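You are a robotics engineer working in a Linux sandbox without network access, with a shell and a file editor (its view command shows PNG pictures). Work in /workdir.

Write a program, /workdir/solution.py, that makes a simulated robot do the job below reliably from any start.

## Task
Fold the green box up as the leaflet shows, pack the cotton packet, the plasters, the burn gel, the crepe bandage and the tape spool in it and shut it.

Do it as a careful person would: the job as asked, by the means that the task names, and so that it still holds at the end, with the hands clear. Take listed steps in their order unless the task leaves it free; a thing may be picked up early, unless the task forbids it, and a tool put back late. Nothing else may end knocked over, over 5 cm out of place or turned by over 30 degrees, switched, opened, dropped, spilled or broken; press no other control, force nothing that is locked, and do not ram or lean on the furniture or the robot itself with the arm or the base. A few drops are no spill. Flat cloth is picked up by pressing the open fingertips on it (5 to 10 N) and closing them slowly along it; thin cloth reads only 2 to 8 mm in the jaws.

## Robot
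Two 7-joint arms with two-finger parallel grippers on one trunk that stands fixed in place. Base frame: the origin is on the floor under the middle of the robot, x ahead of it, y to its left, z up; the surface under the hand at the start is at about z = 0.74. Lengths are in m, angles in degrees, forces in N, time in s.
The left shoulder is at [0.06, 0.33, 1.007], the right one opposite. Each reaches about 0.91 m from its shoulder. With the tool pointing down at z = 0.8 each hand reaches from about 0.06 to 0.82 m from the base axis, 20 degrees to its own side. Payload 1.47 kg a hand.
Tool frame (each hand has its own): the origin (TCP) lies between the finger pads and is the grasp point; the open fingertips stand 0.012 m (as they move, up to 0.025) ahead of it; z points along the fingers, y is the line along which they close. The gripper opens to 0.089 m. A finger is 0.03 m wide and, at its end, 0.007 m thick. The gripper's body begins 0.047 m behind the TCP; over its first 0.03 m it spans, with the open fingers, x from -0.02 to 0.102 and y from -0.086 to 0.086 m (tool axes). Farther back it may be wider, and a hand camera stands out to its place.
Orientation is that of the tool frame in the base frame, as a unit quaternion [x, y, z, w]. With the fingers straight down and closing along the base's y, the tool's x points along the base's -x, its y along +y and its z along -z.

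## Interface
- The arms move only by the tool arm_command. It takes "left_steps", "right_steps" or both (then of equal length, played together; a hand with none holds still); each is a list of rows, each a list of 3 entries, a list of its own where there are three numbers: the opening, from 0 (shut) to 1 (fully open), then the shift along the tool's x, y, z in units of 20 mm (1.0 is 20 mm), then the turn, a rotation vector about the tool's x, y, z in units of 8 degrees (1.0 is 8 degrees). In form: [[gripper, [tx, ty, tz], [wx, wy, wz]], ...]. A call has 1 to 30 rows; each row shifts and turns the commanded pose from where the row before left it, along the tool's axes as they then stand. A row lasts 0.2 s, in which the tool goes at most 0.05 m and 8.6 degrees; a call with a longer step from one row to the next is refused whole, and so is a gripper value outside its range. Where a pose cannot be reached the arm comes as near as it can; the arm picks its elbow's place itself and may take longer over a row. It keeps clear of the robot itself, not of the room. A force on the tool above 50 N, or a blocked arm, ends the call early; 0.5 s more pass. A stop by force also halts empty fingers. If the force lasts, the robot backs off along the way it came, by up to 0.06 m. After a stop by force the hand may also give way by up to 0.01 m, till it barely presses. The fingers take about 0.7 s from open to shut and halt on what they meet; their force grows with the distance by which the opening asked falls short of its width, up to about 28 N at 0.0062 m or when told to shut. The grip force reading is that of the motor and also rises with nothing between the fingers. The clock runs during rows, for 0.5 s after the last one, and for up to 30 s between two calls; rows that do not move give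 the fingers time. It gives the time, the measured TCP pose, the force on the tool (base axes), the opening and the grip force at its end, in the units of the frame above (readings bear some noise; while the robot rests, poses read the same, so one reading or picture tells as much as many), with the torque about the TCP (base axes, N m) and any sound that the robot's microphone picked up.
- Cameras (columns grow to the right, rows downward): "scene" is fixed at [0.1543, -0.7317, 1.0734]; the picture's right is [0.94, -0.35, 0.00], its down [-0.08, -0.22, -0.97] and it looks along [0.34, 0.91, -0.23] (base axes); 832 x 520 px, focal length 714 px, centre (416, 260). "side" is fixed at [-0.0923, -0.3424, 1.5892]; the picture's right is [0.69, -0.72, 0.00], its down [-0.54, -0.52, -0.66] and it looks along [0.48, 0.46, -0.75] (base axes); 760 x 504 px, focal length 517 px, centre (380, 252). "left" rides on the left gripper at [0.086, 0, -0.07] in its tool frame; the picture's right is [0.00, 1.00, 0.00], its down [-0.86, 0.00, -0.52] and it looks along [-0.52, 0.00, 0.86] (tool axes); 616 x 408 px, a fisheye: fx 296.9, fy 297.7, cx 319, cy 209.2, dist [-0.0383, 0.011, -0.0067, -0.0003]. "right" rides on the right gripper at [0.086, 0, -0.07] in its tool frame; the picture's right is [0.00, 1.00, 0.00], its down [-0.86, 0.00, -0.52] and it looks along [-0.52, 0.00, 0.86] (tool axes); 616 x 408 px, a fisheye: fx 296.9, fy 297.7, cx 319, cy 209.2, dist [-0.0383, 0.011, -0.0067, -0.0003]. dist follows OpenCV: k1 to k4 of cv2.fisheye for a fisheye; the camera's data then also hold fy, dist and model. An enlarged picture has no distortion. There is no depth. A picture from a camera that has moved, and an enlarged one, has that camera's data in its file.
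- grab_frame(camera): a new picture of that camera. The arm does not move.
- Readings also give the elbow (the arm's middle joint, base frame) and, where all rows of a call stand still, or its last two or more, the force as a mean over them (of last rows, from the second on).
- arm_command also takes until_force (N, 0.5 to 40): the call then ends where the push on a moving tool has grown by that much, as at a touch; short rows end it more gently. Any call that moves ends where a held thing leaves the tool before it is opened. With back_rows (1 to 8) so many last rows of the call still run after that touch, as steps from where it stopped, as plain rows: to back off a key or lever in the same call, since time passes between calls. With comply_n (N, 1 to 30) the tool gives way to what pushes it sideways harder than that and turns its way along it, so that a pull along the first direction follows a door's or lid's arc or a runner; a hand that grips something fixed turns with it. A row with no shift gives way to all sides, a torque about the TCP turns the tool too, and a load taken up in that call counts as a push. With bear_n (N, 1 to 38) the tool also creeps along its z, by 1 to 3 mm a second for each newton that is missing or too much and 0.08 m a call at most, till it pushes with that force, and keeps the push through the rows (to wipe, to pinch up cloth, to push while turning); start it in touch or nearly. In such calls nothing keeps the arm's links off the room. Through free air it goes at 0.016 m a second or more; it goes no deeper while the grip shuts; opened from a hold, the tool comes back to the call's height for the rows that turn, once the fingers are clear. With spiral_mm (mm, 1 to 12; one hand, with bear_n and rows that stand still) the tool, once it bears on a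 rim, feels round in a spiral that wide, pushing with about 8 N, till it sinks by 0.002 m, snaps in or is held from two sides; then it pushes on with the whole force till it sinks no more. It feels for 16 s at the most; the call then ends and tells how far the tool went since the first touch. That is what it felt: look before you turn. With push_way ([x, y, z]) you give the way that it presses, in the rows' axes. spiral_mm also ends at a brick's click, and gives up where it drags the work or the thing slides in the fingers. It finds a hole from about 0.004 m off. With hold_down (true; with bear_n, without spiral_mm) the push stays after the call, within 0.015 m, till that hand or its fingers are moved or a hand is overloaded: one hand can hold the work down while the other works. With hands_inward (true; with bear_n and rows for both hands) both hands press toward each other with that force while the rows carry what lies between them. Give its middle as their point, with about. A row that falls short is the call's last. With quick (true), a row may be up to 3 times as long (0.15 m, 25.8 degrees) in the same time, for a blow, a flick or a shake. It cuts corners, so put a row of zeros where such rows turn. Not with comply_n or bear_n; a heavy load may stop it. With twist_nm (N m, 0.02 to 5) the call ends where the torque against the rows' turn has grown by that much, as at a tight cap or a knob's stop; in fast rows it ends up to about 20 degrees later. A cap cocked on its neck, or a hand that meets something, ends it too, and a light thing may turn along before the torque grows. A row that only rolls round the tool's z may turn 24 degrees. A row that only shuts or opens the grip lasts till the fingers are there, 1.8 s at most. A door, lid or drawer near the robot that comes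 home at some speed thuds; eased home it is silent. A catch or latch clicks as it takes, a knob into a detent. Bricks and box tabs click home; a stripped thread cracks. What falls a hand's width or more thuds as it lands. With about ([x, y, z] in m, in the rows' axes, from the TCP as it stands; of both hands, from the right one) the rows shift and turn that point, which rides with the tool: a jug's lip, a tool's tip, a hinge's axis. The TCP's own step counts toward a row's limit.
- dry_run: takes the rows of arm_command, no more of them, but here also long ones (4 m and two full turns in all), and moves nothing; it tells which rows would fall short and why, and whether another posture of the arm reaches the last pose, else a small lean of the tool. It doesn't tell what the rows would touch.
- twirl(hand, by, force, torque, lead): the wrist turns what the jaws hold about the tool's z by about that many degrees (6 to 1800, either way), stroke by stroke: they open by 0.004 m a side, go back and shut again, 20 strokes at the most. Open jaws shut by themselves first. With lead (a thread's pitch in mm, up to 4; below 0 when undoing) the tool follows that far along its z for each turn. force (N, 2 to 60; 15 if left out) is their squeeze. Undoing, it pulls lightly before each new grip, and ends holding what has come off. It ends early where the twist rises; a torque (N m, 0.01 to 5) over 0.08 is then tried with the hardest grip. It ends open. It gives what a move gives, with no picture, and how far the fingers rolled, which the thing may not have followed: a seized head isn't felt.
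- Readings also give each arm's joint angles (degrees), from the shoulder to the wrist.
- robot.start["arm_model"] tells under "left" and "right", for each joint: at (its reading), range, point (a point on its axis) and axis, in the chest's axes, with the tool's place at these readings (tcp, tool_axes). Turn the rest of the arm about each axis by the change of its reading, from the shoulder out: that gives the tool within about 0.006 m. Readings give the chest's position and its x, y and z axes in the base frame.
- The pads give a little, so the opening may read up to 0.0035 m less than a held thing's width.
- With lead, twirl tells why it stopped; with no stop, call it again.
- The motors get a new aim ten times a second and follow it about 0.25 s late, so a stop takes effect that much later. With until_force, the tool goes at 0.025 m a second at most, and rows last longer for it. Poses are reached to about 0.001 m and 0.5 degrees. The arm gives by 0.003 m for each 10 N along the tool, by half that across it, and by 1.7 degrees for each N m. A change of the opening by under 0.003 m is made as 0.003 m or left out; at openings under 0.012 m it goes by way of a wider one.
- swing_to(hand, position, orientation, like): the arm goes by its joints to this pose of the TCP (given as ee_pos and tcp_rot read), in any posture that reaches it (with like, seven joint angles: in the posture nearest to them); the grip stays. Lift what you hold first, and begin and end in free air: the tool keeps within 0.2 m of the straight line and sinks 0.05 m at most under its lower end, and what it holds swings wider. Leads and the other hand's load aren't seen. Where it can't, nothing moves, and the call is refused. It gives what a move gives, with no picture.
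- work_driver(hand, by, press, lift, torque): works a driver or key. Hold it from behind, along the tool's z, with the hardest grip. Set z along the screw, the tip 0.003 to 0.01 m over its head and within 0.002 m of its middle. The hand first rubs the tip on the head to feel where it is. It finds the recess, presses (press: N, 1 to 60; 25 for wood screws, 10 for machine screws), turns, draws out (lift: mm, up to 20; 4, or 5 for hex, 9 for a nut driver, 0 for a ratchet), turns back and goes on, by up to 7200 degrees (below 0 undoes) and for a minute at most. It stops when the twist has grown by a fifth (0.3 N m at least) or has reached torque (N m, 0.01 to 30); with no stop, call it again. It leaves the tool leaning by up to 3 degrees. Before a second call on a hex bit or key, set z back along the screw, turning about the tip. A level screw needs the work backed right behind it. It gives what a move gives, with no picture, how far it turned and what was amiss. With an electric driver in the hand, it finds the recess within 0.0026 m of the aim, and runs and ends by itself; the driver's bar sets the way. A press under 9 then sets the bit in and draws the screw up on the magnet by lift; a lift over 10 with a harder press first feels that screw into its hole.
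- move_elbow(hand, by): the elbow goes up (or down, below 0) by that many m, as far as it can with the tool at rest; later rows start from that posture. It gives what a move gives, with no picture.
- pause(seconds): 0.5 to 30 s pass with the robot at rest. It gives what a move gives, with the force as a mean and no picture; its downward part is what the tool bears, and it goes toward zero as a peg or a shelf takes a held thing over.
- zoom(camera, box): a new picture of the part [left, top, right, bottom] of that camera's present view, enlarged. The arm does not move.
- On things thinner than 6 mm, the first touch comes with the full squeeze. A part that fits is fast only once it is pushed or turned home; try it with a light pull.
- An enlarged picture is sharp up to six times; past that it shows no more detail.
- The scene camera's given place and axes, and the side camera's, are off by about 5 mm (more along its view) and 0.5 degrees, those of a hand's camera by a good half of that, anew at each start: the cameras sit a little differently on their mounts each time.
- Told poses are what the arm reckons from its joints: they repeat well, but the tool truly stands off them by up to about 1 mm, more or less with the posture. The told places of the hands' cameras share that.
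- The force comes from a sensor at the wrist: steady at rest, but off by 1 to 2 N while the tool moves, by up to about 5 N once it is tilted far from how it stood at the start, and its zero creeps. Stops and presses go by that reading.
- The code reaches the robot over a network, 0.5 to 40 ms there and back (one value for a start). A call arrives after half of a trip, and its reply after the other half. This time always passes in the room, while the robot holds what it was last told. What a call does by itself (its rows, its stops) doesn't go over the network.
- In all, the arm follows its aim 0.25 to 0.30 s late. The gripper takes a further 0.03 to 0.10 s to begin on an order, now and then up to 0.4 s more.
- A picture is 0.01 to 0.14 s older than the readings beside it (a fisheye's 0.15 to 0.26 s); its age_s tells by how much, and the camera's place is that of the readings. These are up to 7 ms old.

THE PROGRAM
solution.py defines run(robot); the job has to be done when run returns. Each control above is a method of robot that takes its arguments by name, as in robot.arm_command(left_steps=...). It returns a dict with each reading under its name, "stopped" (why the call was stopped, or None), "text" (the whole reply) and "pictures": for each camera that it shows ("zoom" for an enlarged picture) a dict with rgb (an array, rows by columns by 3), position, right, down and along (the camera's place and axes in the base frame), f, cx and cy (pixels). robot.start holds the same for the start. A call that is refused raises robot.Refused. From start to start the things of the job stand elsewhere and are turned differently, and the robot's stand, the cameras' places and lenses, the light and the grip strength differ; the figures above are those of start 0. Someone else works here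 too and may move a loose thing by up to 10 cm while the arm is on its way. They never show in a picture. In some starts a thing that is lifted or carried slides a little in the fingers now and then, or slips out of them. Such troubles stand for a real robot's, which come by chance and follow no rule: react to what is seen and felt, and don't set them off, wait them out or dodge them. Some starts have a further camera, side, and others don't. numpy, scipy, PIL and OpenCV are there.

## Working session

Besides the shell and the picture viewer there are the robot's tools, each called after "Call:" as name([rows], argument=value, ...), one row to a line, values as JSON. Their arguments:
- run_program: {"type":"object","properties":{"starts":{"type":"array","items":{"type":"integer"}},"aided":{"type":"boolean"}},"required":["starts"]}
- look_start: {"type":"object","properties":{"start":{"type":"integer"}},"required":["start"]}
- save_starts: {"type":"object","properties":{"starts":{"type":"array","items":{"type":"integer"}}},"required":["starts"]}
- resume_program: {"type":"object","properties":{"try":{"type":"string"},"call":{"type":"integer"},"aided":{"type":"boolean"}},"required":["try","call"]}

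Start 0 reads:
clock: 0.0
left_ee_pos: [0.4102, 0.2142, 1.0824]
left_tcp_rot: [-0.001, 1.0, 0.0, 0.0]
left_force: [0.0, 0.0, 0.0]
left_wrist_torque: [0.0, 0.0, 0.0]
left_grip_width: 0.0888
left_grasp_force: 0.1
left_joint angles: [53.0, -24.5, -27.4, 118.7, -11.1, 83.4, -150.9]
left_elbow: [0.032, 0.4079, 1.293]
right_ee_pos: [0.5639, -0.2489, 0.9786]
right_tcp_rot: [0.0, 1.0, 0.0, 0.0]
right_force: [0.0, 0.0, 0.0]
right_wrist_torque: [0.0, 0.0, 0.0]
right_grip_width: 0.0888
right_grasp_force: 0.1
right_joint angles: [-60.6, 35.3, 86.6, 104.1, -36.3, 76.6, -145.1]
right_elbow: [0.1903, -0.454, 1.2441]
chest position: [0.0, -0.0, 1.0071]
chest axes: [[1.0, 0.0004, 0.0], [-0.0004, 1.0, 0.0], [0.0, 0.0, 1.0]]
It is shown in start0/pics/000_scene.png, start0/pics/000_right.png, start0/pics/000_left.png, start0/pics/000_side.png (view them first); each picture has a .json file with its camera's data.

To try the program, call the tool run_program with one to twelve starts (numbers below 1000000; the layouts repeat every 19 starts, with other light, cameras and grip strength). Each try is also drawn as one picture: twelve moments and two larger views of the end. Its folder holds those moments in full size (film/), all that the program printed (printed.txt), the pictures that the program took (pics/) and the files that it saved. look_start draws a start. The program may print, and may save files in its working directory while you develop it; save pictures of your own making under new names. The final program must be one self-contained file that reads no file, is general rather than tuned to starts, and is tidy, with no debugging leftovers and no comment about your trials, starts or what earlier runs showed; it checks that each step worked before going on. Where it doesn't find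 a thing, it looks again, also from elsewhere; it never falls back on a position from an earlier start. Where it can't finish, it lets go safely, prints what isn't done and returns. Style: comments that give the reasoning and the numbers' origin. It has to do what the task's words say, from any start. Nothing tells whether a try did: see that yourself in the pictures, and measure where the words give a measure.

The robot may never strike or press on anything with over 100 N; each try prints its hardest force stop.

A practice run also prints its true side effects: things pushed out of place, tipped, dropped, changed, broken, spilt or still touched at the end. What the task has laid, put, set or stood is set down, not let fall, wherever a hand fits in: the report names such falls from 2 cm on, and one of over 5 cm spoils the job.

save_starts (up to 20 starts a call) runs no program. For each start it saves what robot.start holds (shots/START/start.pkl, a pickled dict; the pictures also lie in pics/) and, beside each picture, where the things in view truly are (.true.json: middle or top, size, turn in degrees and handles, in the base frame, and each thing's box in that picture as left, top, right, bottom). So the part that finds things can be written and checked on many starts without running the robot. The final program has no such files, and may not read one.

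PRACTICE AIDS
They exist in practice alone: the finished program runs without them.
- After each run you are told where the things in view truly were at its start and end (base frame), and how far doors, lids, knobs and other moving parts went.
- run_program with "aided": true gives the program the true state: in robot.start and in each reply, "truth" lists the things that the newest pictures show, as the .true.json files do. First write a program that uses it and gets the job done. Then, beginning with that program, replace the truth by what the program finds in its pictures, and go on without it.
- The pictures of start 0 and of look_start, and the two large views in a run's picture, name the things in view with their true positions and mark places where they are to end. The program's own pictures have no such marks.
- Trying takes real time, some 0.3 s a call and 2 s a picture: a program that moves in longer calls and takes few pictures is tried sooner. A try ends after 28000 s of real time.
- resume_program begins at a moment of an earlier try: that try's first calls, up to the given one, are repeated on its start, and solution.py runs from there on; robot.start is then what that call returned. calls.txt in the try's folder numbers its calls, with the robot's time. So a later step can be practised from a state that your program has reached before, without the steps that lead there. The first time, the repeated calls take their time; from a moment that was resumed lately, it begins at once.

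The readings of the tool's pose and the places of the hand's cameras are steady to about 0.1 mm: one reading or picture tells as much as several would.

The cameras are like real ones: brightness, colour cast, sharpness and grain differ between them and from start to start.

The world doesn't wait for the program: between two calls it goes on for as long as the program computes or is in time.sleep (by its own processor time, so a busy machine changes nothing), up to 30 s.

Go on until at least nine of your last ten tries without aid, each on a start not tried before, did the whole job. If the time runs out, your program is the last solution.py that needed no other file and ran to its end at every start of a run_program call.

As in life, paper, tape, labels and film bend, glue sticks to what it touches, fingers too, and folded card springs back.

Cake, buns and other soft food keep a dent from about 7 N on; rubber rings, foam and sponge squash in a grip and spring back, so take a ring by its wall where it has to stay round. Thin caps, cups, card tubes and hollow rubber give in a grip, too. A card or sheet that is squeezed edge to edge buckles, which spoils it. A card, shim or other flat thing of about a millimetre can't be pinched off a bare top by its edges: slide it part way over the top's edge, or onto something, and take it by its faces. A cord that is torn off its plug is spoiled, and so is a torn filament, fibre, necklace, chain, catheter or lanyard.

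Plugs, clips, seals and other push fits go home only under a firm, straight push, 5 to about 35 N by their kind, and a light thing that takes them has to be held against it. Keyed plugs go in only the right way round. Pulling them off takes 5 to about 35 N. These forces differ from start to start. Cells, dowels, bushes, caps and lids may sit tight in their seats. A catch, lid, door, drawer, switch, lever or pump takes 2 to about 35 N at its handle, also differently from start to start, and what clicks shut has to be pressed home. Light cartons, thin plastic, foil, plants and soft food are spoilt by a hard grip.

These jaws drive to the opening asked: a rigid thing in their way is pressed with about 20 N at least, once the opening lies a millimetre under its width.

```bash
cd /workdir; ls -laR . | head -50; cat start0/pics/*.json; nproc; free -g; python3 -V
```

```text
.:
total 16
drwxr-xr-x  4 agent agent 4096 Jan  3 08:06 .
drwxr-xr-x 22 root  root  4096 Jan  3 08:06 ..
drwxr-xr-x  2 agent agent 4096 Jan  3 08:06 pics
drwxr-xr-x  3 agent agent 4096 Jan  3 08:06 start0

./pics:
total 8
drwxr-xr-x 2 agent agent 4096 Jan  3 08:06 .
drwxr-xr-x 4 agent agent 4096 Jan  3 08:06 ..

./start0:
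total 12
drwxr-xr-x 3 agent agent 4096 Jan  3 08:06 .
drwxr-xr-x 4 agent agent 4096 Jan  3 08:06 ..
drwxr-xr-x 2 agent agent 4096 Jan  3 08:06 pics

./start0/pics:
total 1768
drwxr-xr-x 2 agent agent   4096 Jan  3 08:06 .
drwxr-xr-x 3 agent agent   4096 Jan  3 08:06 ..
-rw-r--r-- 1 agent agent    273 Jan  1  1970 000_left.json
-rw-r--r-- 1 agent agent 283681 Jan  1  1970 000_left.png
-rw-r--r-- 1 agent agent    271 Jan  1  1970 000_right.json
-rw-r--r-- 1 agent agent 379772 Jan  1  1970 000_right.png
-rw-r--r-- 1 agent agent    196 Jan  1  1970 000_scene.json
-rw-r--r-- 1 agent agent 558937 Jan  1  1970 000_scene.png
-rw-r--r-- 1 agent agent    199 Jan  1  1970 000_side.json
-rw-r--r-- 1 agent agent 555214 Jan  1  1970 000_side.png
{"position": [0.3243, 0.2147, 1.1528], "right": [-0.0012, 1.0, -0.0002], "down": [0.8553, 0.0012, 0.5181], "along": [0.5181, 0.0005, -0.8553], "f": 296.9, "cx": 319.0, "cy": 209.2, "fy": 297.7, "dist": [-0.0383, 0.011, -0.0067, -0.0003], "model": "fisheye", "age_s": 0.217}{"position": [0.4762, -0.2489, 1.0498], "right": [-0.0004, 1.0, -0.0002], "down": [0.8556, 0.0005, 0.5175], "along": [0.5175, 0.0, -0.8556], "f": 296.9, "cx": 319.0, "cy": 209.2, "fy": 297.7, "dist": [-0.0383, 0.011, -0.0067, -0.0003], "model": "fisheye", "age_s": 0.226}{"position": [0.1543, -0.7317, 1.0734], "right": [0.936, -0.3519, 0.0], "down": [-0.0824, -0.2193, -0.9722], "along": [0.3421, 0.91, -0.2343], "f": 714.3, "cx": 416.0, "cy": 260.0, "age_s": 0.058}{"position": [-0.0923, -0.3424, 1.5892], "right": [0.6887, -0.725, 0.0], "down": [-0.5438, -0.5166, -0.6614], "along": [0.4795, 0.4555, -0.7501], "f": 516.8, "cx": 380.0, "cy": 252.0, "age_s": 0.071}2
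               total        used        free      shared  buff/cache   available
Mem:               3           0           3           0           0           3
Swap:              0           0           0
Python 3.13.15
```

View /workdir/start0/pics/000_scene.png

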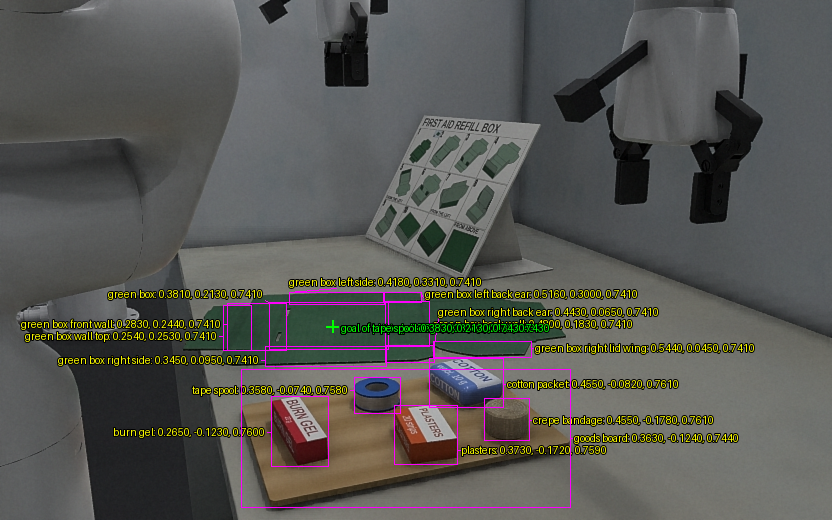

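View /workdir/start0/pics/000_side.png

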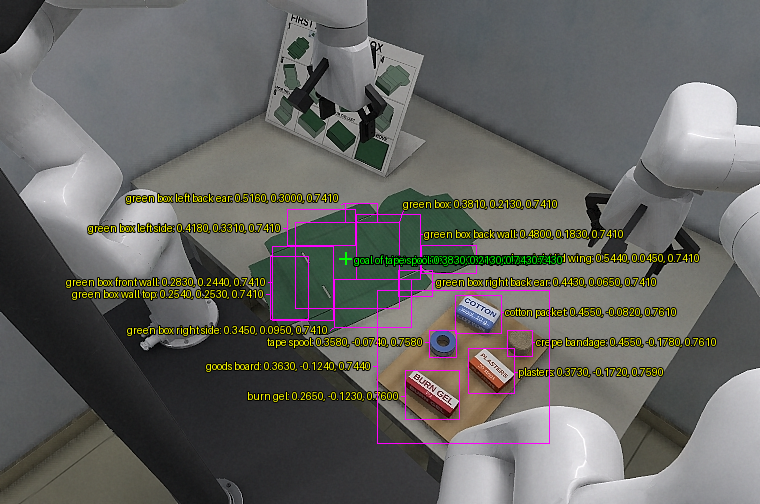

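View /workdir/start0/pics/000_left.png

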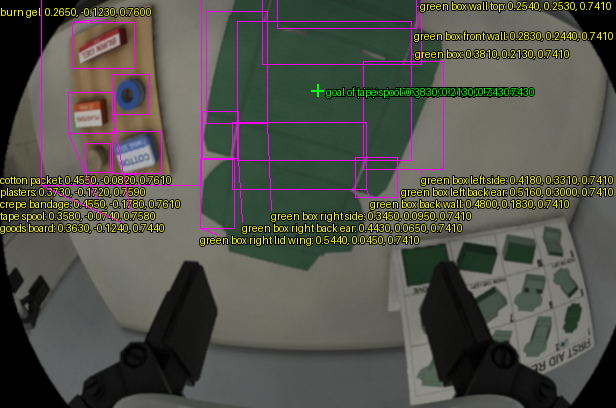

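View /workdir/start0/pics/000_right.png

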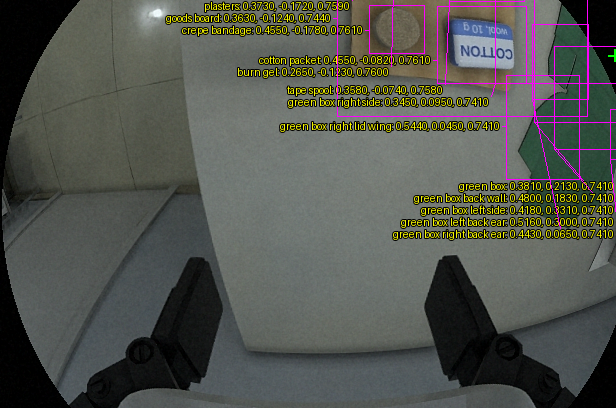

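Call:
save_starts(starts=[0,1,2,3,4,5,6,7,8,9,10,11,12,13,14,15,16,17,18])

```text
shots/0: start.pkl, pics/000_scene.true.json, pics/000_right.true.json, pics/000_left.true.json, pics/000_side.true.json
shots/1: start.pkl, pics/000_scene.true.json, pics/000_right.true.json, pics/000_left.true.json, pics/000_side.true.json
shots/2: start.pkl, pics/000_scene.true.json, pics/000_right.true.json, pics/000_left.true.json, pics/000_side.true.json
shots/3: start.pkl, pics/000_scene.true.json, pics/000_right.true.json, pics/000_left.true.json, pics/000_side.true.json
shots/4: start.pkl, pics/000_scene.true.json, pics/000_right.true.json, pics/000_left.true.json, pics/000_side.true.json
shots/5: start.pkl, pics/000_scene.true.json, pics/000_right.true.json, pics/000_left.true.json, pics/000_side.true.json
shots/6: start.pkl, pics/000_scene.true.json, pics/000_right.true.json, pics/000_left.true.json, pics/000_side.true.json
shots/7: start.pkl, pics/000_scene.true.json, pics/000_right.true.json, pics/000_left.true.json, pics/000_side.true.json
shots/8: start.pkl, pics/000_scene.true.json, pics/000_right.true.json, pics/000_left.true.json, pics/000_side.true.json
shots/9: start.pkl, pics/000_scene.true.json, pics/000_right.true.json, pics/000_left.true.json, pics/000_side.true.json
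shots/10: start.pkl, pics/000_scene.true.json, pics/000_right.true.json, pics/000_left.true.json, pics/000_side.true.json
shots/11: start.pkl, pics/000_scene.true.json, pics/000_right.true.json, pics/000_left.true.json, pics/000_side.true.json
shots/12: start.pkl, pics/000_scene.true.json, pics/000_right.true.json, pics/000_left.true.json, pics/000_side.true.json
shots/13: start.pkl, pics/000_scene.true.json, pics/000_right.true.json, pics/000_left.true.json, pics/000_side.true.json
shots/14: start.pkl, pics/000_scene.true.json, pics/000_right.true.json, pics/000_left.true.json, pics/000_side.true.json
shots/15: start.pkl, pics/000_scene.true.json, pics/000_right.true.json, pics/000_left.true.json, pics/000_side.true.json
shots/16: start.pkl, pics/000_scene.true.json, pics/000_right.true.json, pics/000_left.true.json, pics/000_side.true.json
shots/17: start.pkl, pics/000_scene.true.json, pics/000_right.true.json, pics/000_left.true.json, pics/000_side.true.json
shots/18: start.pkl, pics/000_scene.true.json, pics/000_right.true.json, pics/000_left.true.json, pics/000_side.true.json
```

```bash
cd /workdir; ls shots/0 shots/0/pics; cat shots/0/pics/000_side.true.json; echo; python3 -c "
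import pickle
d=pickle.load(open('shots/0/start.pkl','rb'))
for k,v in d.items():
    if k=='pictures':
        for c,p in v.items(): print(c,{a:(b if a!='rgb' else b.shape) for a,b in p.items()})
    else: print(k,v)
"; pip list 2>/dev/null
```

```text
shots/0:
pics
start.pkl

shots/0/pics:
000_left.json
000_left.png
000_left.true.json
000_right.json
000_right.png
000_right.true.json
000_scene.json
000_scene.png
000_scene.true.json
000_side.json
000_side.png
000_side.true.json
{"time_s": 0.0, "things": [{"name": "green box", "centre": [0.381, 0.213, 0.741], "size": [0.193, 0.153, 0.003], "yaw": -107.0, "tilt": 0, "foot_top_z": [0.74, 0.743], "box": [295, 222, 399, 308]}, {"name": "cotton packet", "centre": [0.455, -0.082, 0.761], "size": [0.078, 0.052, 0.024], "yaw": -82.0, "tilt": 0, "foot_top_z": [0.749, 0.773], "box": [455, 295, 501, 333]}, {"name": "green box inside", "top": [0.383, 0.213, 0.743], "size": [0.166, 0.116], "yaw": -107.0}, {"name": "plasters", "centre": [0.373, -0.172, 0.759], "size": [0.07, 0.042, 0.02], "yaw": -96.0, "tilt": 0, "foot_top_z": [0.749, 0.769], "box": [468, 348, 514, 393]}, {"name": "burn gel", "centre": [0.265, -0.123, 0.76], "size": [0.094, 0.028, 0.022], "yaw": -86.0, "tilt": 0, "foot_top_z": [0.749, 0.771], "box": [405, 370, 459, 419]}, {"name": "crepe bandage", "centre": [0.455, -0.178, 0.761], "size": [0.042, 0.042, 0.025], "yaw": -90.0, "tilt": 0, "foot_top_z": [0.749, 0.774], "box": [507, 330, 532, 356]}, {"name": "tape spool", "centre": [0.358, -0.074, 0.758], "size": [0.048, 0.048, 0.018], "yaw": -90.0, "tilt": 0, "foot_top_z": [0.749, 0.767], "box": [429, 330, 456, 357]}, {"name": "goods board", "centre": [0.363, -0.124, 0.744], "size": [0.19, 0.28, 0.009], "yaw": -90.0, "tilt": 0, "foot_top_z": [0.74, 0.749], "box": [377, 290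, 549, 443]}, {"name": "green box back wall", "centre": [0.48, 0.183, 0.741], "moves": "turns", "axis": [-0.3, -0.96, 0.0], "pivot": [0.455, 0.19, 0.741], "now": -0.0, "shut_open": [90.0, 0.0], "box": [356, 214, 420, 279]}, {"name": "green box left side", "centre": [0.418, 0.331, 0.741], "moves": "turns", "axis": [0.96, -0.3, 0.0], "pivot": [0.41, 0.305, 0.741], "now": 0.0, "shut_open": [90.0, 0.0], "box": [287, 209, 355, 245]}, {"name": "green box front wall", "centre": [0.283, 0.244, 0.741], "moves": "turns", "axis": [0.3, 0.96, 0.0], "pivot": [0.308, 0.236, 0.741], "now": -0.0, "shut_open": [90.0, 0.0], "box": [272, 246, 333, 320]}, {"name": "green box right side", "centre": [0.345, 0.095, 0.741], "moves": "turns", "axis": [-0.96, 0.3, 0.0], "pivot": [0.353, 0.121, 0.741], "now": 0.0, "shut_open": [90.0, 0.0], "box": [334, 279, 411, 327]}, {"name": "green box left back ear", "centre": [0.516, 0.3, 0.741], "handles": [[0.534, 0.283, 0.741]], "moves": "turns", "axis": [-0.3, -0.96, 0.0], "pivot": [0.488, 0.31, 0.741], "now": 0.0, "shut_open": [90.0, 0.0], "box": [345, 203, 377, 222]}, {"name": "green box right back ear", "centre": [0.443, 0.065, 0.741], "handles": [[0.466, 0.063, 0.741]], "moves": "turns", "axis": [-0.3, -0.96, 0.0], "pivot": [0.415, 0.073, 0.741], "now": 0.0, "shut_open": [90.0, 0.0], "box": [398, 270, 432, 296]}, {"name": "green box wall top", "centre": [0.254, 0.253, 0.741], "moves": "turns", "axis": [0.3, 0.96, 0.0], "pivot": [0.258, 0.252, 0.741], "now": -0.0, "shut_open": [90.0, 0.0], "box": [270, 256, 308, 319]}, {"name": "green box right lid wing", "centre": [0.544, 0.045, 0.741], "handles": [[0.551, 0.026, 0.741]], "moves": "turns", "axis": [-0.96, 0.3, 0.0], "pivot": [0.546, 0.066, 0.741], "now": 0.0, "shut_open": [90.0, 0.0], "box": [421, 245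, 476, 273]}]}
stopped None
text clock: 0.0
left_ee_pos: [0.4102, 0.2142, 1.0824]
left_tcp_rot: [-0.001, 1.0, 0.0, 0.0]
left_force: [0.0, 0.0, 0.0]
left_wrist_torque: [0.0, 0.0, 0.0]
left_grip_width: 0.0888
left_grasp_force: 0.1
left_joint angles: [53.0, -24.5, -27.4, 118.7, -11.1, 83.4, -150.9]
left_elbow: [0.032, 0.4079, 1.293]
right_ee_pos: [0.5639, -0.2489, 0.9786]
right_tcp_rot: [0.0, 1.0, 0.0, 0.0]
right_force: [0.0, 0.0, 0.0]
right_wrist_torque: [0.0, 0.0, 0.0]
right_grip_width: 0.0888
right_grasp_force: 0.1
right_joint angles: [-60.6, 35.3, 86.6, 104.1, -36.3, 76.6, -145.1]
right_elbow: [0.1903, -0.454, 1.2441]
chest position: [0.0, -0.0, 1.0071]
chest axes: [[1.0, 0.0004, 0.0], [-0.0004, 1.0, 0.0], [0.0, 0.0, 1.0]]
clock 0.0
left_ee_pos [0.4102, 0.2142, 1.0824]
left_tcp_rot [-0.001, 1.0, 0.0, 0.0]
left_force [0.0, 0.0, 0.0]
left_wrist_torque [0.0, 0.0, 0.0]
left_grip_width 0.0888
left_grasp_force 0.1
left_joint angles [53.0, -24.5, -27.4, 118.7, -11.1, 83.4, -150.9]
left_elbow [0.032, 0.4079, 1.293]
right_ee_pos [0.5639, -0.2489, 0.9786]
right_tcp_rot [0.0, 1.0, 0.0, 0.0]
right_force [0.0, 0.0, 0.0]
right_wrist_torque [0.0, 0.0, 0.0]
right_grip_width 0.0888
right_grasp_force 0.1
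right_joint angles [-60.6, 35.3, 86.6, 104.1, -36.3, 76.6, -145.1]
right_elbow [0.1903, -0.454, 1.2441]
chest position [0.0, -0.0, 1.0071]
chest axes [[1.0, 0.0004, 0.0], [-0.0004, 1.0, 0.0], [0.0, 0.0, 1.0]]
scene {'position': array([ 0.1543, -0.7317,  1.0734]), 'right': array([ 0.936 , -0.3519,  0.    ]), 'down': array([-0.0824, -0.2193, -0.9722]), 'along': array([ 0.3421,  0.91  , -0.2343]), 'f': 714.3, 'cx': 416.0, 'cy': 260.0, 'age_s': 0.058, 'rgb': (520, 832, 3)}
right {'position': array([ 0.4762, -0.2489,  1.0498]), 'right': array([-4.e-04,  1.e+00, -2.e-04]), 'down': array([8.556e-01, 5.000e-04, 5.175e-01]), 'along': array([ 0.5175,  0.    , -0.8556]), 'f': 296.9, 'cx': 319.0, 'cy': 209.2, 'fy': 297.7, 'dist': array([-0.0383,  0.011 , -0.0067, -0.0003]), 'model': 'fisheye', 'age_s': 0.226, 'rgb': (408, 616, 3)}
left {'position': array([0.3243, 0.2147, 1.1528]), 'right': array([-1.2e-03,  1.0e+00, -2.0e-04]), 'down': array([0.8553, 0.0012, 0.5181]), 'along': array([ 5.181e-01,  5.000e-04, -8.553e-01]), 'f': 296.9, 'cx': 319.0, 'cy': 209.2, 'fy': 297.7, 'dist': array([-0.0383,  0.011 , -0.0067, -0.0003]), 'model': 'fisheye', 'age_s': 0.217, 'rgb': (408, 616, 3)}
side {'position': array([-0.0923, -0.3424,  1.5892]), 'right': array([ 0.6887, -0.725 ,  0.    ]), 'down': array([-0.5438, -0.5166, -0.6614]), 'along': array([ 0.4795,  0.4555, -0.7501]), 'f': 516.8, 'cx': 380.0, 'cy': 252.0, 'age_s': 0.071, 'rgb': (504, 760, 3)}
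arm_model {'left': {'at': [52.99, -24.48, -27.36, 118.74, -11.07, 83.42, -150.91], 'range': [[-175.0, 175.0], [-116.0, 118.0], [-175.0, 175.0], [-3.0, 181.0], [-175.0, 175.0], [-95.0, 178.0], [-175.0, 175.0]], 'point': [[0.06, 0.33, 0.0], [0.06, 0.33, 0.0], [-0.0131, 0.427, 0.2667], [0.0317, 0.4076, 0.286], [0.344, 0.2511, 0.3222], [0.344, 0.2511, 0.3222], [0.4104, 0.2142, 0.2252]], 'axis': [[0.0, 0.0, -1.0], [0.7986, 0.6019, 0.0], [0.2494, -0.3309, -0.9101], [0.4575, 0.8686, -0.1905], [-0.8683, 0.4825, 0.1149], [0.4858, 0.8741, 0.0003], [0.0, -0.0004, 1.0]], 'slides': [False, False, False, False, False, False, False], 'tcp': [0.4104, 0.2143, 0.0754], 'tool_axes': [[-1.0, -0.0005, 0.0], [-0.0005, 1.0, 0.0004], [0.0, 0.0004, -1.0]]}, 'right': {'at': [-60.59, 35.27, 86.56, 104.09, -36.32, 76.58, -145.1], 'range': [[-175.0, 175.0], [-116.0, 118.0], [-175.0, 175.0], [-3.0, 181.0], [-175.0, 175.0], [-95.0, 178.0], [-175.0, 175.0]], 'point': [[0.06, -0.33, 0.0], [0.06, -0.33, 0.0], [0.1431, -0.4774, 0.2392], [0.19, -0.4539, 0.2374], [0.5014, -0.2926, 0.2185], [0.5014, -0.2926, 0.2185], [0.5637, -0.2492, 0.1215]], 'axis': [[0.0, 0.0, 1.0], [0.8711, 0.4911, 0.0], [0.2835, -0.503, 0.8165], [-0.348, 0.7394, 0.5764], [0.7977, 0.5565, -0.2324], [-0.5721, 0.8202, 0.0003], [-0.0004, 0.0001, -1.0]], 'slides': [False, False, False, False, False, False, False], 'tcp': [0.5636, -0.2491, -0.0283], 'tool_axes': [[-1.0, 0.0, 0.0004], [0.0, 1.0, 0.0001], [-0.0004, 0.0001, -1.0]]}}
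```

```bash
cd /workdir; python3 -c "
from PIL import Image
for cam in ['side','scene']:
  for part in range(2):
    ims=[Image.open(f'shots/{i}/pics/000_{cam}.png') for i in range(part*10,min(19,part*10+10))]
    w,h=ims[0].size
    w2,h2=w*2//3,h*2//3
    M=Image.new('RGB',(w2*3,h2*4))
    for k,im in enumerate(ims): M.paste(im.resize((w2,h2)),((k%3)*w2,(k//3)*h2))
    M.save(f'/tmp/m_{cam}{part}.png')
"
```

```text
(no output)
```

View /tmp/m_side0.png

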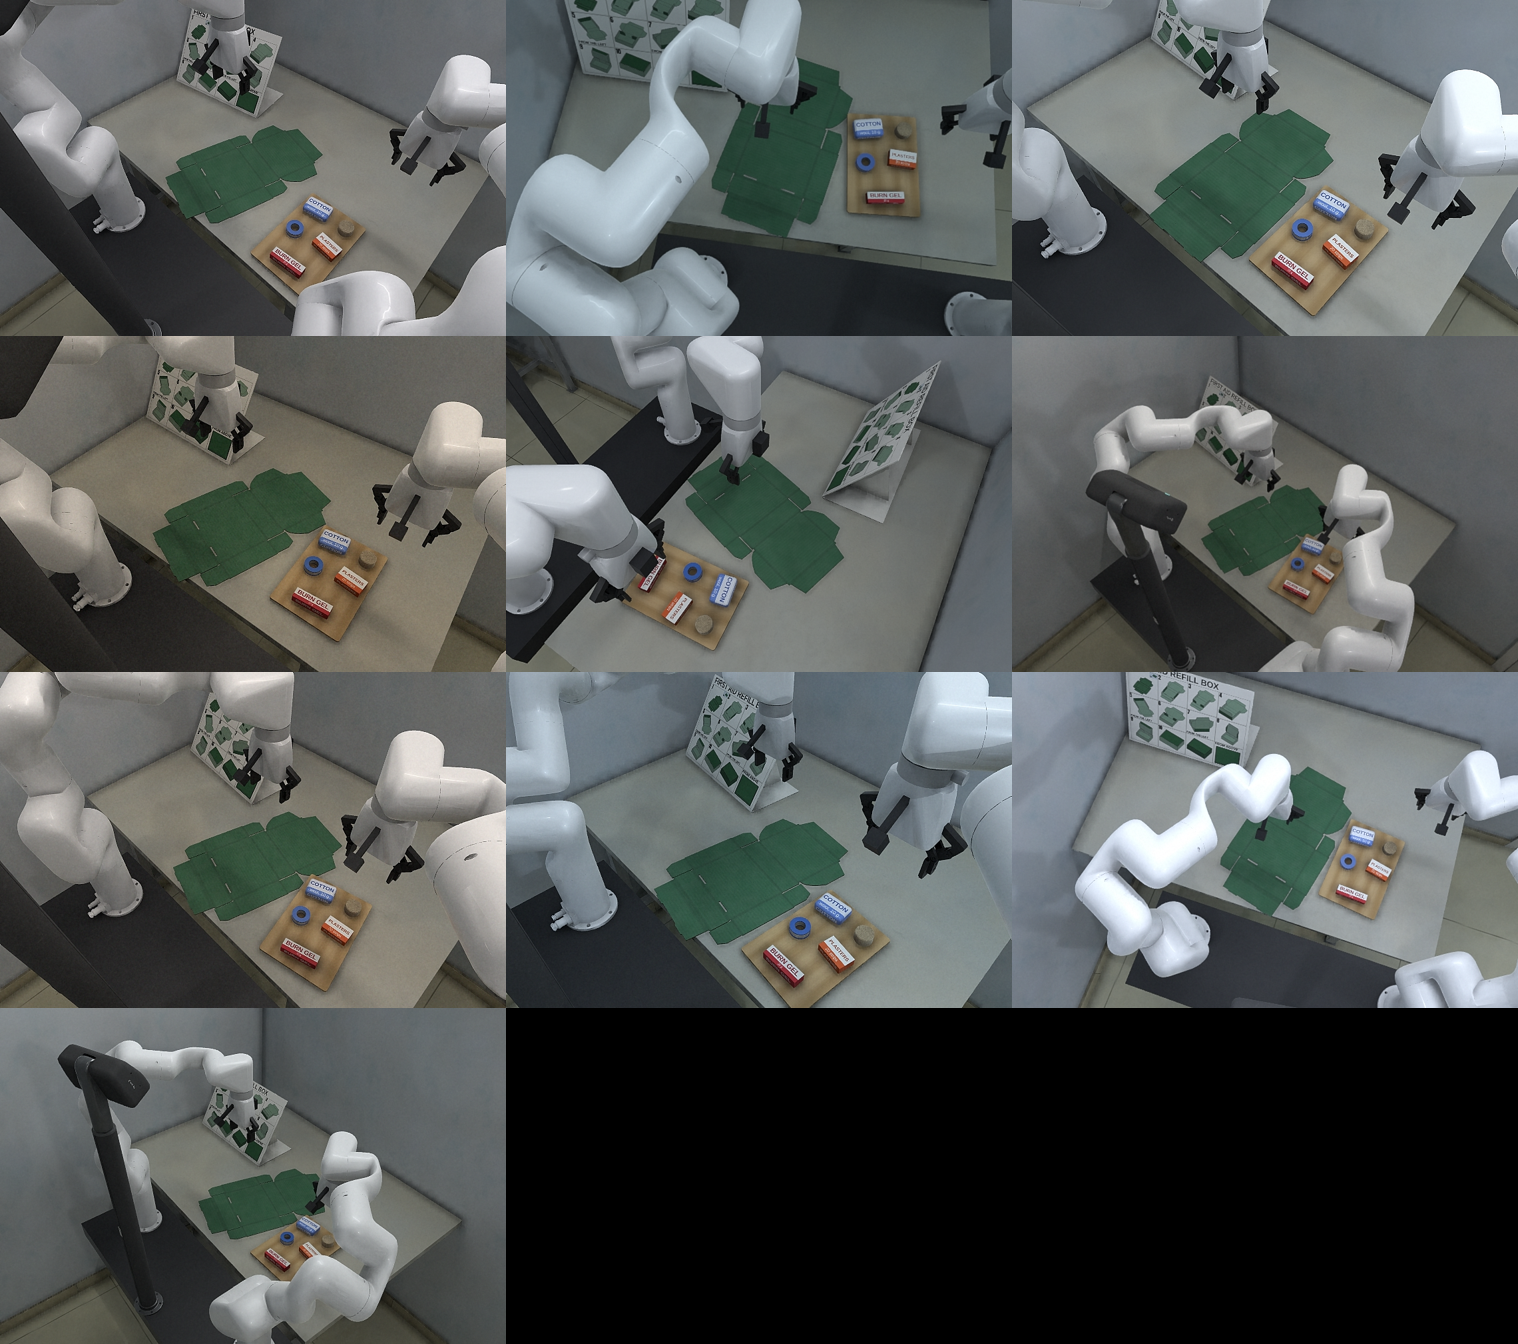

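```bash
cd /workdir; python3 -c "
import json,pickle,glob
for i in range(19):
    T={}
    for f in glob.glob(f'shots/{i}/pics/*.true.json'):
        for t in json.load(open(f))['things']: T[t['name']]=t
    d=pickle.load(open(f'shots/{i}/start.pkl','rb'))
    print(i,'side' in d, d['left_ee_pos'],d['right_ee_pos'],d['chest position'],d['arm_model']['left']['point'][0], d['scene']['position'])
    for n in ['green box','goods board']:
        t=T[n]; print('   ',n,t['centre'],t['size'],t['yaw'])
    print('   ',[(n[:4],T[n]['size'],T[n]['yaw']) for n in ['cotton packet','plasters','burn gel','crepe bandage','tape spool']])
print(sorted(T))
"; python3 -c "import mujoco" ; python3 -c "import cv2,scipy,numpy;print(cv2.__version__,scipy.__version__,numpy.__version__)"; python3 -c "import matplotlib"; which gcc g++ cc
```

```text
4.12.0 1.16.1 2.3.5Traceback (most recent call last):
  File "<string>", line 8, in <module>
    print(i,'side' in d, d['left_ee_pos'],d['right_ee_pos'],d['chest position'],d['arm_model']['left']['point'][0], d['scene']['position'])
                                                                                                                    ~^^^^^^^^^
KeyError: 'scene'
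Traceback (most recent call last):
  File "<string>", line 1, in <module>
    import matplotlib
ModuleNotFoundError: No module named 'matplotlib'
which: no gcc in (/usr/local/sbin:/usr/local/bin:/usr/sbin:/usr/bin:/sbin:/bin)
which: no g++ in (/usr/local/sbin:/usr/local/bin:/usr/sbin:/usr/bin:/sbin:/bin)
which: no cc in (/usr/local/sbin:/usr/local/bin:/usr/sbin:/usr/bin:/sbin:/bin)
```

```bash
cd /workdir; python3 -c "
import json,pickle,glob
A={}
for i in range(19):
    T={}
    for f in glob.glob(f'shots/{i}/pics/*.true.json'):
        for t in json.load(open(f))['things']: T[t['name']]=t
    A.update(T)
    d=pickle.load(open(f'shots/{i}/start.pkl','rb'))
    print(i,'side' in d['pictures'], d['left_ee_pos'],d['right_ee_pos'],d['chest position'],d['arm_model']['left']['point'][0], d['pictures']['scene']['position'])
    for n in ['green box','goods board']:
        t=T[n]; print('   ',n,t['centre'],t['size'],t['yaw'])
    print('   ',[(n[:4],T[n]['size'],T[n]['yaw']) for n in ['cotton packet','plasters','burn gel','crepe bandage','tape spool']])
for k in A: print(A[k])
"
```

```text
0 True [0.4102, 0.2142, 1.0824] [0.5639, -0.2489, 0.9786] [0.0, -0.0, 1.0071] [0.06, 0.33, 0.0] [ 0.1543 -0.7317  1.0734]
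    green box [0.381, 0.213, 0.741] [0.193, 0.153, 0.003] -107.0
    goods board [0.363, -0.124, 0.744] [0.19, 0.28, 0.009] -90.0
    [('cott', [0.078, 0.052, 0.024], -82.0), ('plas', [0.07, 0.042, 0.02], -96.0), ('burn', [0.094, 0.028, 0.022], -86.0), ('crep', [0.042, 0.042, 0.025], -90.0), ('tape', [0.048, 0.048, 0.018], -90.0)]
1 True [0.4083, 0.2178, 1.0694] [0.4213, -0.1905, 1.0314] [0.0, -0.0002, 1.007] [0.06, 0.33, 0.0] [ 0.641  -0.5854  1.2755]
    green box [0.397, 0.182, 0.741] [0.193, 0.153, 0.003] -103.0
    goods board [0.426, -0.098, 0.744] [0.19, 0.28, 0.009] -86.0
    [('cott', [0.078, 0.052, 0.024], -78.0), ('plas', [0.07, 0.042, 0.02], -92.0), ('burn', [0.094, 0.028, 0.022], -82.0), ('crep', [0.042, 0.042, 0.025], -86.0), ('tape', [0.048, 0.048, 0.018], -86.0)]
2 True [0.4407, 0.1401, 1.0158] [0.4529, -0.2562, 0.9857] [0.0, -0.0002, 1.0071] [0.06, 0.33, 0.0] [-0.3925 -0.4064  1.1203]
    green box [0.379, 0.145, 0.741] [0.193, 0.153, 0.003] -91.0
    goods board [0.4, -0.118, 0.744] [0.19, 0.28, 0.009] -92.0
    [('cott', [0.078, 0.052, 0.024], -84.0), ('plas', [0.07, 0.042, 0.02], -98.0), ('burn', [0.094, 0.028, 0.022], -88.0), ('crep', [0.042, 0.042, 0.025], -92.0), ('tape', [0.048, 0.048, 0.018], -92.0)]
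3 True [0.4077, 0.2189, 1.0364] [0.4662, -0.217, 0.9727] [-0.0001, -0.0, 1.0069] [0.06, 0.33, 0.0] [ 0.439  -1.3745  1.502 ]
    green box [0.381, 0.203, 0.741] [0.193, 0.153, 0.003] -112.0
    goods board [0.414, -0.114, 0.744] [0.19, 0.28, 0.009] -90.0
    [('cott', [0.078, 0.052, 0.024], -82.0), ('plas', [0.07, 0.042, 0.02], -96.0), ('burn', [0.094, 0.028, 0.022], -86.0), ('crep', [0.042, 0.042, 0.025], -90.0), ('tape', [0.048, 0.048, 0.018], -90.0)]
4 True [0.438, 0.1492, 0.9938] [0.4238, -0.1858, 1.0263] [0.0, 0.0001, 1.0071] [0.06, 0.33, 0.0] [ 0.0612 -0.6093  1.2158]
    green box [0.405, 0.203, 0.741] [0.193, 0.153, 0.003] -107.0
    goods board [0.415, -0.121, 0.744] [0.19, 0.28, 0.009] -85.0
    [('cott', [0.078, 0.052, 0.024], -77.0), ('plas', [0.07, 0.042, 0.02], -91.0), ('burn', [0.094, 0.028, 0.022], -81.0), ('crep', [0.042, 0.042, 0.025], -85.0), ('tape', [0.048, 0.048, 0.018], -85.0)]
5 True [0.4375, 0.1493, 1.0538] [0.4211, -0.1924, 1.0781] [-0.0001, 0.0, 1.007] [0.06, 0.33, 0.0] [-0.2805 -0.3333  1.1837]
    green box [0.42, 0.165, 0.741] [0.193, 0.153, 0.003] -105.0
    goods board [0.43, -0.104, 0.744] [0.19, 0.28, 0.009] -81.0
    [('cott', [0.078, 0.052, 0.024], -73.0), ('plas', [0.07, 0.042, 0.02], -87.0), ('burn', [0.094, 0.028, 0.022], -77.0), ('crep', [0.042, 0.042, 0.025], -81.0), ('tape', [0.048, 0.048, 0.018], -81.0)]
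6 True [0.4453, 0.1263, 1.0346] [0.4289, -0.1751, 1.0274] [0.0001, 0.0001, 1.0069] [0.06, 0.33, 0.0] [-0.3579 -0.387   1.0829]
    green box [0.379, 0.168, 0.741] [0.193, 0.153, 0.003] -107.0
    goods board [0.382, -0.121, 0.744] [0.19, 0.28, 0.009] -79.0
    [('cott', [0.078, 0.052, 0.024], -71.0), ('plas', [0.07, 0.042, 0.02], -85.0), ('burn', [0.094, 0.028, 0.022], -75.0), ('crep', [0.042, 0.042, 0.025], -79.0), ('tape', [0.048, 0.048, 0.018], -79.0)]
7 True [0.5566, 0.2158, 0.9762] [0.4136, -0.2074, 1.0788] [-0.0001, -0.0, 1.0069] [0.06, 0.33, 0.0] [ 0.3497 -0.708   1.1843]
    green box [0.374, 0.158, 0.741] [0.193, 0.153, 0.003] -100.0
    goods board [0.377, -0.109, 0.744] [0.19, 0.28, 0.009] -96.0
    [('cott', [0.078, 0.052, 0.024], -88.0), ('plas', [0.07, 0.042, 0.02], -102.0), ('burn', [0.094, 0.028, 0.022], -92.0), ('crep', [0.042, 0.042, 0.025], -96.0), ('tape', [0.048, 0.048, 0.018], -96.0)]
8 True [0.4236, 0.1861, 1.0105] [0.5898, -0.2441, 0.9865] [0.0, -0.0001, 1.0072] [0.06, 0.33, 0.0] [ 0.1611 -0.7002  1.1209]
    green box [0.396, 0.154, 0.741] [0.193, 0.153, 0.003] -104.0
    goods board [0.433, -0.118, 0.744] [0.19, 0.28, 0.009] -97.0
    [('cott', [0.078, 0.052, 0.024], -89.0), ('plas', [0.07, 0.042, 0.02], -103.0), ('burn', [0.094, 0.028, 0.022], -93.0), ('crep', [0.042, 0.042, 0.025], -97.0), ('tape', [0.048, 0.048, 0.018], -97.0)]
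9 True [0.4189, 0.1955, 1.0607] [0.4282, -0.2394, 1.0009] [0.0001, 0.0001, 1.0071] [0.06, 0.33, 0.0] [ 0.0265 -0.633   1.1   ]
    green box [0.425, 0.153, 0.741] [0.193, 0.153, 0.003] -107.0
    goods board [0.416, -0.124, 0.744] [0.19, 0.28, 0.009] -88.0
    [('cott', [0.078, 0.052, 0.024], -80.0), ('plas', [0.07, 0.042, 0.02], -94.0), ('burn', [0.094, 0.028, 0.022], -84.0), ('crep', [0.042, 0.042, 0.025], -88.0), ('tape', [0.048, 0.048, 0.018], -88.0)]
10 True [0.44, 0.1425, 1.0641] [0.4217, -0.1906, 1.0093] [-0.0001, 0.0001, 1.0069] [0.06, 0.33, 0.0] [-0.2249 -0.3864  1.2117]
    green box [0.422, 0.195, 0.741] [0.193, 0.153, 0.003] -94.0
    goods board [0.431, -0.085, 0.744] [0.19, 0.28, 0.009] -91.0
    [('cott', [0.078, 0.052, 0.024], -83.0), ('plas', [0.07, 0.042, 0.02], -97.0), ('burn', [0.094, 0.028, 0.022], -87.0), ('crep', [0.042, 0.042, 0.025], -91.0), ('tape', [0.048, 0.048, 0.018], -91.0)]
11 True [0.3774, 0.1043, 1.0716] [0.4042, -0.225, 1.0811] [-0.0001, 0.0001, 1.0071] [0.06, 0.33, 0.0] [ 0.2067 -0.6593  1.1935]
    green box [0.443, 0.16, 0.741] [0.193, 0.153, 0.003] -105.0
    goods board [0.434, -0.122, 0.744] [0.19, 0.28, 0.009] -84.0
    [('cott', [0.078, 0.052, 0.024], -76.0), ('plas', [0.07, 0.042, 0.02], -90.0), ('burn', [0.094, 0.028, 0.022], -80.0), ('crep', [0.042, 0.042, 0.025], -84.0), ('tape', [0.048, 0.048, 0.018], -84.0)]
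12 True [0.4454, 0.1257, 0.9932] [0.4043, -0.2254, 1.0561] [0.0002, 0.0, 1.007] [0.06, 0.33, 0.0] [ 0.1798 -0.72    1.0945]
    green box [0.416, 0.166, 0.741] [0.193, 0.153, 0.003] -76.0Traceback (most recent call last):
  File "<string>", line 12, in <module>
    t=T[n]; print('   ',n,t['centre'],t['size'],t['yaw'])
      ~^^^
KeyError: 'goods board'
```

```bash
cd /workdir; python3 -c "
import json,pickle,glob
A={}
for i in range(19):
    T={}
    for f in glob.glob(f'shots/{i}/pics/*.true.json'):
        for t in json.load(open(f))['things']: T[t['name']]=t
    A.update(T)
    d=pickle.load(open(f'shots/{i}/start.pkl','rb'))
    if i<12: continue
    print(i,'side' in d['pictures'], d['left_ee_pos'],d['right_ee_pos'], d['pictures']['scene']['position'])
    for n in ['green box','goods board']:
        if n in T: t=T[n]; print('   ',n,t['centre'],t['size'],t['yaw'])
print(list(A))
"
```

```text
12 True [0.4454, 0.1257, 0.9932] [0.4043, -0.2254, 1.0561] [ 0.1798 -0.72    1.0945]
    green box [0.416, 0.166, 0.741] [0.193, 0.153, 0.003] -76.0
13 True [0.4359, 0.1563, 1.021] [0.5973, -0.2164, 0.9883] [ 0.8634 -0.578   1.0537]
    green box [0.394, 0.187, 0.741] [0.193, 0.153, 0.003] -97.0
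    goods board [0.429, -0.102, 0.744] [0.19, 0.28, 0.009] -91.0
14 True [0.4503, 0.1057, 1.0355] [0.421, -0.1927, 1.0296] [ 0.0392 -0.6069  1.131 ]
    green box [0.445, 0.154, 0.741] [0.193, 0.153, 0.003] -110.0
    goods board [0.427, -0.108, 0.744] [0.19, 0.28, 0.009] -83.0
15 True [0.4401, 0.1421, 1.0058] [0.3558, -0.1637, 0.973] [ 0.5894 -0.6574  1.1066]
    green box [0.367, 0.153, 0.741] [0.193, 0.153, 0.003] -87.0
    goods board [0.42, -0.106, 0.744] [0.19, 0.28, 0.009] -81.0
16 True [0.4379, 0.1486, 1.0589] [0.4303, -0.1703, 1.0401] [-0.318  -0.3614  1.2774]
    green box [0.388, 0.188, 0.741] [0.193, 0.153, 0.003] -118.0
    goods board [0.396, -0.116, 0.744] [0.19, 0.28, 0.009] -86.0
17 True [0.4038, 0.2264, 1.048] [0.4391, -0.1482, 1.0598] [ 0.8073 -0.572   1.2725]
    green box [0.406, 0.213, 0.741] [0.193, 0.153, 0.003] -92.0
    goods board [0.378, -0.112, 0.744] [0.19, 0.28, 0.009] -94.0
18 True [0.4455, 0.1249, 1.0051] [0.3861, -0.2549, 1.0618] [ 0.4804 -0.7452  1.0926]
    green box [0.443, 0.185, 0.741] [0.193, 0.153, 0.003] -101.0
['green box', 'cotton packet', 'green box inside', 'plasters', 'burn gel', 'crepe bandage', 'tape spool', 'goods board', 'green box back wall', 'green box left side', 'green box front wall', 'green box right side', 'green box left back ear', 'green box right back ear', 'green box wall top', 'green box right lid wing', 'green box left front ear', 'green box inner wall', 'green box lid', 'green box right front ear', 'green box left lid wing', 'green box lid flap']
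```

```bash
cd /workdir; cat > solution.py <<'EOF'
import numpy as np, json, pickle
from scipy.spatial.transform import Rotation as Rot
def rows_to(p0,R0,p1,R1,g):
    n=int(max(np.ceil(np.linalg.norm(p1-p0)/0.04),np.ceil(np.degrees((R0.inv()*R1).magnitude())/8),1))
    w=(R0.inv()*R1).as_rotvec()/n
    rows=[];R=R0
    for i in range(n):
        rows.append([g,list(R.inv().apply((p1-p0)/n)/0.02),list(np.degrees(w)/8)])
        R=R*Rot.from_rotvec(w)
    return rows
def run(robot):
    s=robot.start
    print(json.dumps(s.get('truth'),indent=0)[:200])
    print([m for m in dir(robot) if not m.startswith('_')])
    def go(p,R):
        nonlocal s
        s=robot.arm_command(left_steps=rows_to(np.array(s['left_ee_pos']),Rot.from_quat(s['left_tcp_rot']),np.array(p),R,1.0))
        print(s['text']); print(s.keys(), s['pictures'].keys())
    D=Rot.from_quat([0,1,0,0])
    go([0.45,0.33,1.0],Rot.from_euler('z',45,degrees=True)*Rot.from_euler('y',-15,degrees=True)*D)
    r=robot.grab_frame(camera='left'); print(r['text'],r.keys())
    for b in ([150,20,470,300],[170,40,330,170],[310,40,470,170],[170,150,330,280],[310,150,470,280]):
        r=robot.zoom(camera='left',box=b); print(r['text'])
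    go([0.47,0.19,1.05],Rot.from_euler('z',-17,degrees=True)*Rot.from_euler('y',20,degrees=True)*D)
    r=robot.grab_frame(camera='left'); print(json.dumps(r['truth']))
    for b in ([120,0,520,400],[150,0,330,140],[310,0,490,140],[150,120,330,260],[310,120,490,260],[150,220,330,360],[310,220,490,360]):
        r=robot.zoom(camera='left',box=b)
    s=robot.arm_command(left_steps=[[0,[0,0,0],[0,0,0]]])
    robot.grab_frame(camera='left')
    robot.zoom(camera='scene',box=[540,0,800,240])
    s=robot.arm_command(right_steps=[[0,[0,0,0],[0,0,0]]])
    robot.zoom(camera='scene',box=[540,0,800,240])
EOF
```

```text
(no output)
```

Call:
run_program(starts=[0], aided=true)

```text
start 0: the program ran to its end; ended at 9 s after 21 calls; force stops 0; side effects: none; picture: runs/002_start0/film.png
truly, at the start (base frame, m): green box middle [0.381, 0.213, 0.741], turned -107.0 degrees; cotton packet middle [0.455, -0.082, 0.761], turned -82.0 degrees; green box inside top [0.383, 0.213, 0.743], turned -107.0 degrees; plasters middle [0.373, -0.172, 0.759], turned -96.0 degrees; burn gel middle [0.265, -0.123, 0.76], turned -86.0 degrees; crepe bandage middle [0.455, -0.178, 0.761], turned -90.0 degrees; tape spool middle [0.358, -0.074, 0.758], turned -90.0 degrees; goods board middle [0.363, -0.124, 0.744], turned -90.0 degrees; green box back wall middle [0.48, 0.183, 0.741], turned to -0.0 degrees (shut 90.0, open 0.0); green box left side middle [0.418, 0.331, 0.741], turned to 0.0 degrees (shut 90.0, open 0.0); green box front wall middle [0.283, 0.244, 0.741], turned to -0.0 degrees (shut 90.0, open 0.0); green box right side middle [0.345, 0.095, 0.741], turned to 0.0 degrees (shut 90.0, open 0.0); green box left back ear middle [0.516, 0.3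, 0.741], turned to 0.0 degrees (shut 90.0, open 0.0); green box right back ear middle [0.443, 0.065, 0.741], turned to 0.0 degrees (shut 90.0, open 0.0); green box wall top middle [0.254, 0.253, 0.741], turned to -0.0 degrees (shut 90.0, open 0.0); green box right lid wing middle [0.544, 0.045, 0.741], turned to 0.0 degrees (shut 90.0, open 0.0)
truly, at the end (base frame, m): green box middle [0.381, 0.213, 0.741], turned -107.0 degrees; cotton packet middle [0.455, -0.082, 0.761], turned -82.0 degrees; green box inside top [0.383, 0.213, 0.743], turned -107.0 degrees; plasters middle [0.373, -0.172, 0.759], turned -96.0 degrees; burn gel middle [0.265, -0.123, 0.76], turned -86.0 degrees; crepe bandage middle [0.455, -0.178, 0.761], turned -90.0 degrees; tape spool middle [0.358, -0.074, 0.758], turned -90.0 degrees; green box back wall middle [0.48, 0.183, 0.741], turned to -0.0 degrees (shut 90.0, open 0.0); green box lid middle [0.574, 0.153, 0.741], turned to 0.0 degrees (shut 90.0, open 0.0); green box left back ear middle [0.516, 0.3, 0.741], turned to 0.0 degrees (shut 90.0, open 0.0); goods board middle [0.363, -0.124, 0.744], turned -90.0 degrees; green box right back ear middle [0.443, 0.065, 0.741], turned to 0.0 degrees (shut 90.0, open 0.0); green box left side middle [0.418, 0.331, 0.741], turned to 0.0 degrees (shut 90.0, open 0.0); green box left lid wing middle [0.61, 0.26, 0.741], turned to 0.0 degrees (shut 90.0, open 0.0); green box right side middle [0.345, 0.095, 0.741], turned to 0.0 degrees (shut 90.0, open 0.0); green box right lid wing middle [0.544, 0.045, 0.741], turned to 0.0 degrees (shut 90.0, open 0.0)
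truly, parts that move: green box back wall turns from 90 (shut) to 0 (open) degrees: -0 at the start, -0 to -0 on the way, -0 at the end; green box left side turns from 90 (shut) to 0 (open) degrees: 0 at the start, 0 to 0 on the way, 0 at the end; green box front wall turns from 90 (shut) to 0 (open) degrees: -0 at the start, -0 to -0 on the way, -0 at the end; green box right side turns from 90 (shut) to 0 (open) degrees: 0 at the start, 0 to 0 on the way, 0 at the end; green box left back ear turns from 90 (shut) to 0 (open) degrees: 0 at the start, 0 to 0 on the way, 0 at the end; green box right back ear turns from 90 (shut) to 0 (open) degrees: 0 at the start, 0 to 0 on the way, 0 at the end; green box wall top turns from 90 (shut) to 0 (open) degrees: -0 at the start, -0 to -0 on the way, -0 at the end; green box right lid wing turns from 90 (shut) to 0 (open) degrees: 0 at the start, 0 to 0 on the way, 0 at the end
ize": [0.078, 0.052, 0.024], "yaw": -82.0, "tilt": 0, "foot_top_z": [0.749, 0.773]}, {"name": "green box inside", "top": [0.383, 0.213, 0.743], "size": [0.166, 0.116], "yaw": -107.0}, {"name": "plasters", "centre": [0.373, -0.172, 0.759], "size": [0.07, 0.042, 0.02], "yaw": -96.0, "tilt": 0, "foot_top_z": [0.749, 0.769]}, {"name": "burn gel", "centre": [0.265, -0.123, 0.76], "size": [0.094, 0.028, 0.022], "yaw": -86.0, "tilt": 0, "foot_top_z": [0.749, 0.771]}, {"name": "crepe bandage", "centre": [0.455, -0.178, 0.761], "size": [0.042, 0.042, 0.025], "yaw": -90.0, "tilt": 0, "foot_top_z": [0.749, 0.774]}, {"name": "tape spool", "centre": [0.358, -0.074, 0.758], "size": [0.048, 0.048, 0.018], "yaw": -90.0, "tilt": 0, "foot_top_z": [0.749, 0.767]}, {"name": "green box back wall", "centre": [0.48, 0.183, 0.741], "moves": "turns", "axis": [-0.3, -0.96, 0.0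], "pivot": [0.455, 0.19, 0.741], "now": -0.0, "shut_open": [90.0, 0.0]}, {"name": "green box lid", "centre": [0.574, 0.153, 0.741], "moves": "turns", "axis": [-0.3, -0.96, 0.0], "pivot": [0.505, 0.175, 0.741], "now": 0.0, "shut_open": [90.0, 0.0]}, {"name": "green box left back ear", "centre": [0.516, 0.3, 0.741], "handles": [[0.534, 0.283, 0.741]], "moves": "turns", "axis": [-0.3, -0.96, 0.0], "pivot": [0.488, 0.31, 0.741], "now": 0.0, "shut_open": [90.0, 0.0]}, {"name": "goods board", "centre": [0.363, -0.124, 0.744], "size": [0.19, 0.28, 0.009], "yaw": -90.0, "tilt": 0, "foot_top_z": [0.74, 0.749]}, {"name": "green box right back ear", "centre": [0.443, 0.065, 0.741], "handles": [[0.466, 0.063, 0.741]], "moves": "turns", "axis": [-0.3, -0.96, 0.0], "pivot": [0.415, 0.073, 0.741], "now": 0.0, "shut_open": [90.0, 0.0]}, {"name": "green box left side", "centre": [0.418, 0.331, 0.741], "moves": "turns", "axis": [0.96, -0.3, 0.0], "pivot": [0.41, 0.305, 0.741], "now": 0.0, "shut_open": [90.0, 0.0]}, {"name": "green box left lid wing", "centre": [0.61, 0.26, 0.741], "handles": [[0.627, 0.272, 0.741]], "moves": "turns", "axis": [0.96, -0.3, 0.0], "pivot": [0.601, 0.241, 0.741], "now": 0.0, "shut_open": [90.0, 0.0]}, {"name": "green box right side", "centre": [0.345, 0.095, 0.741], "moves": "turns", "axis": [-0.96, 0.3, 0.0], "pivot": [0.353, 0.121, 0.741], "now": 0.0, "shut_open": [90.0, 0.0]}, {"name": "green box right lid wing", "centre": [0.544, 0.045, 0.741], "handles": [[0.551, 0.026, 0.741]], "moves": "turns", "axis": [-0.96, 0.3, 0.0], "pivot": [0.546, 0.066, 0.741], "now": 0.0, "shut_open": [90.0, 0.0]}]
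```

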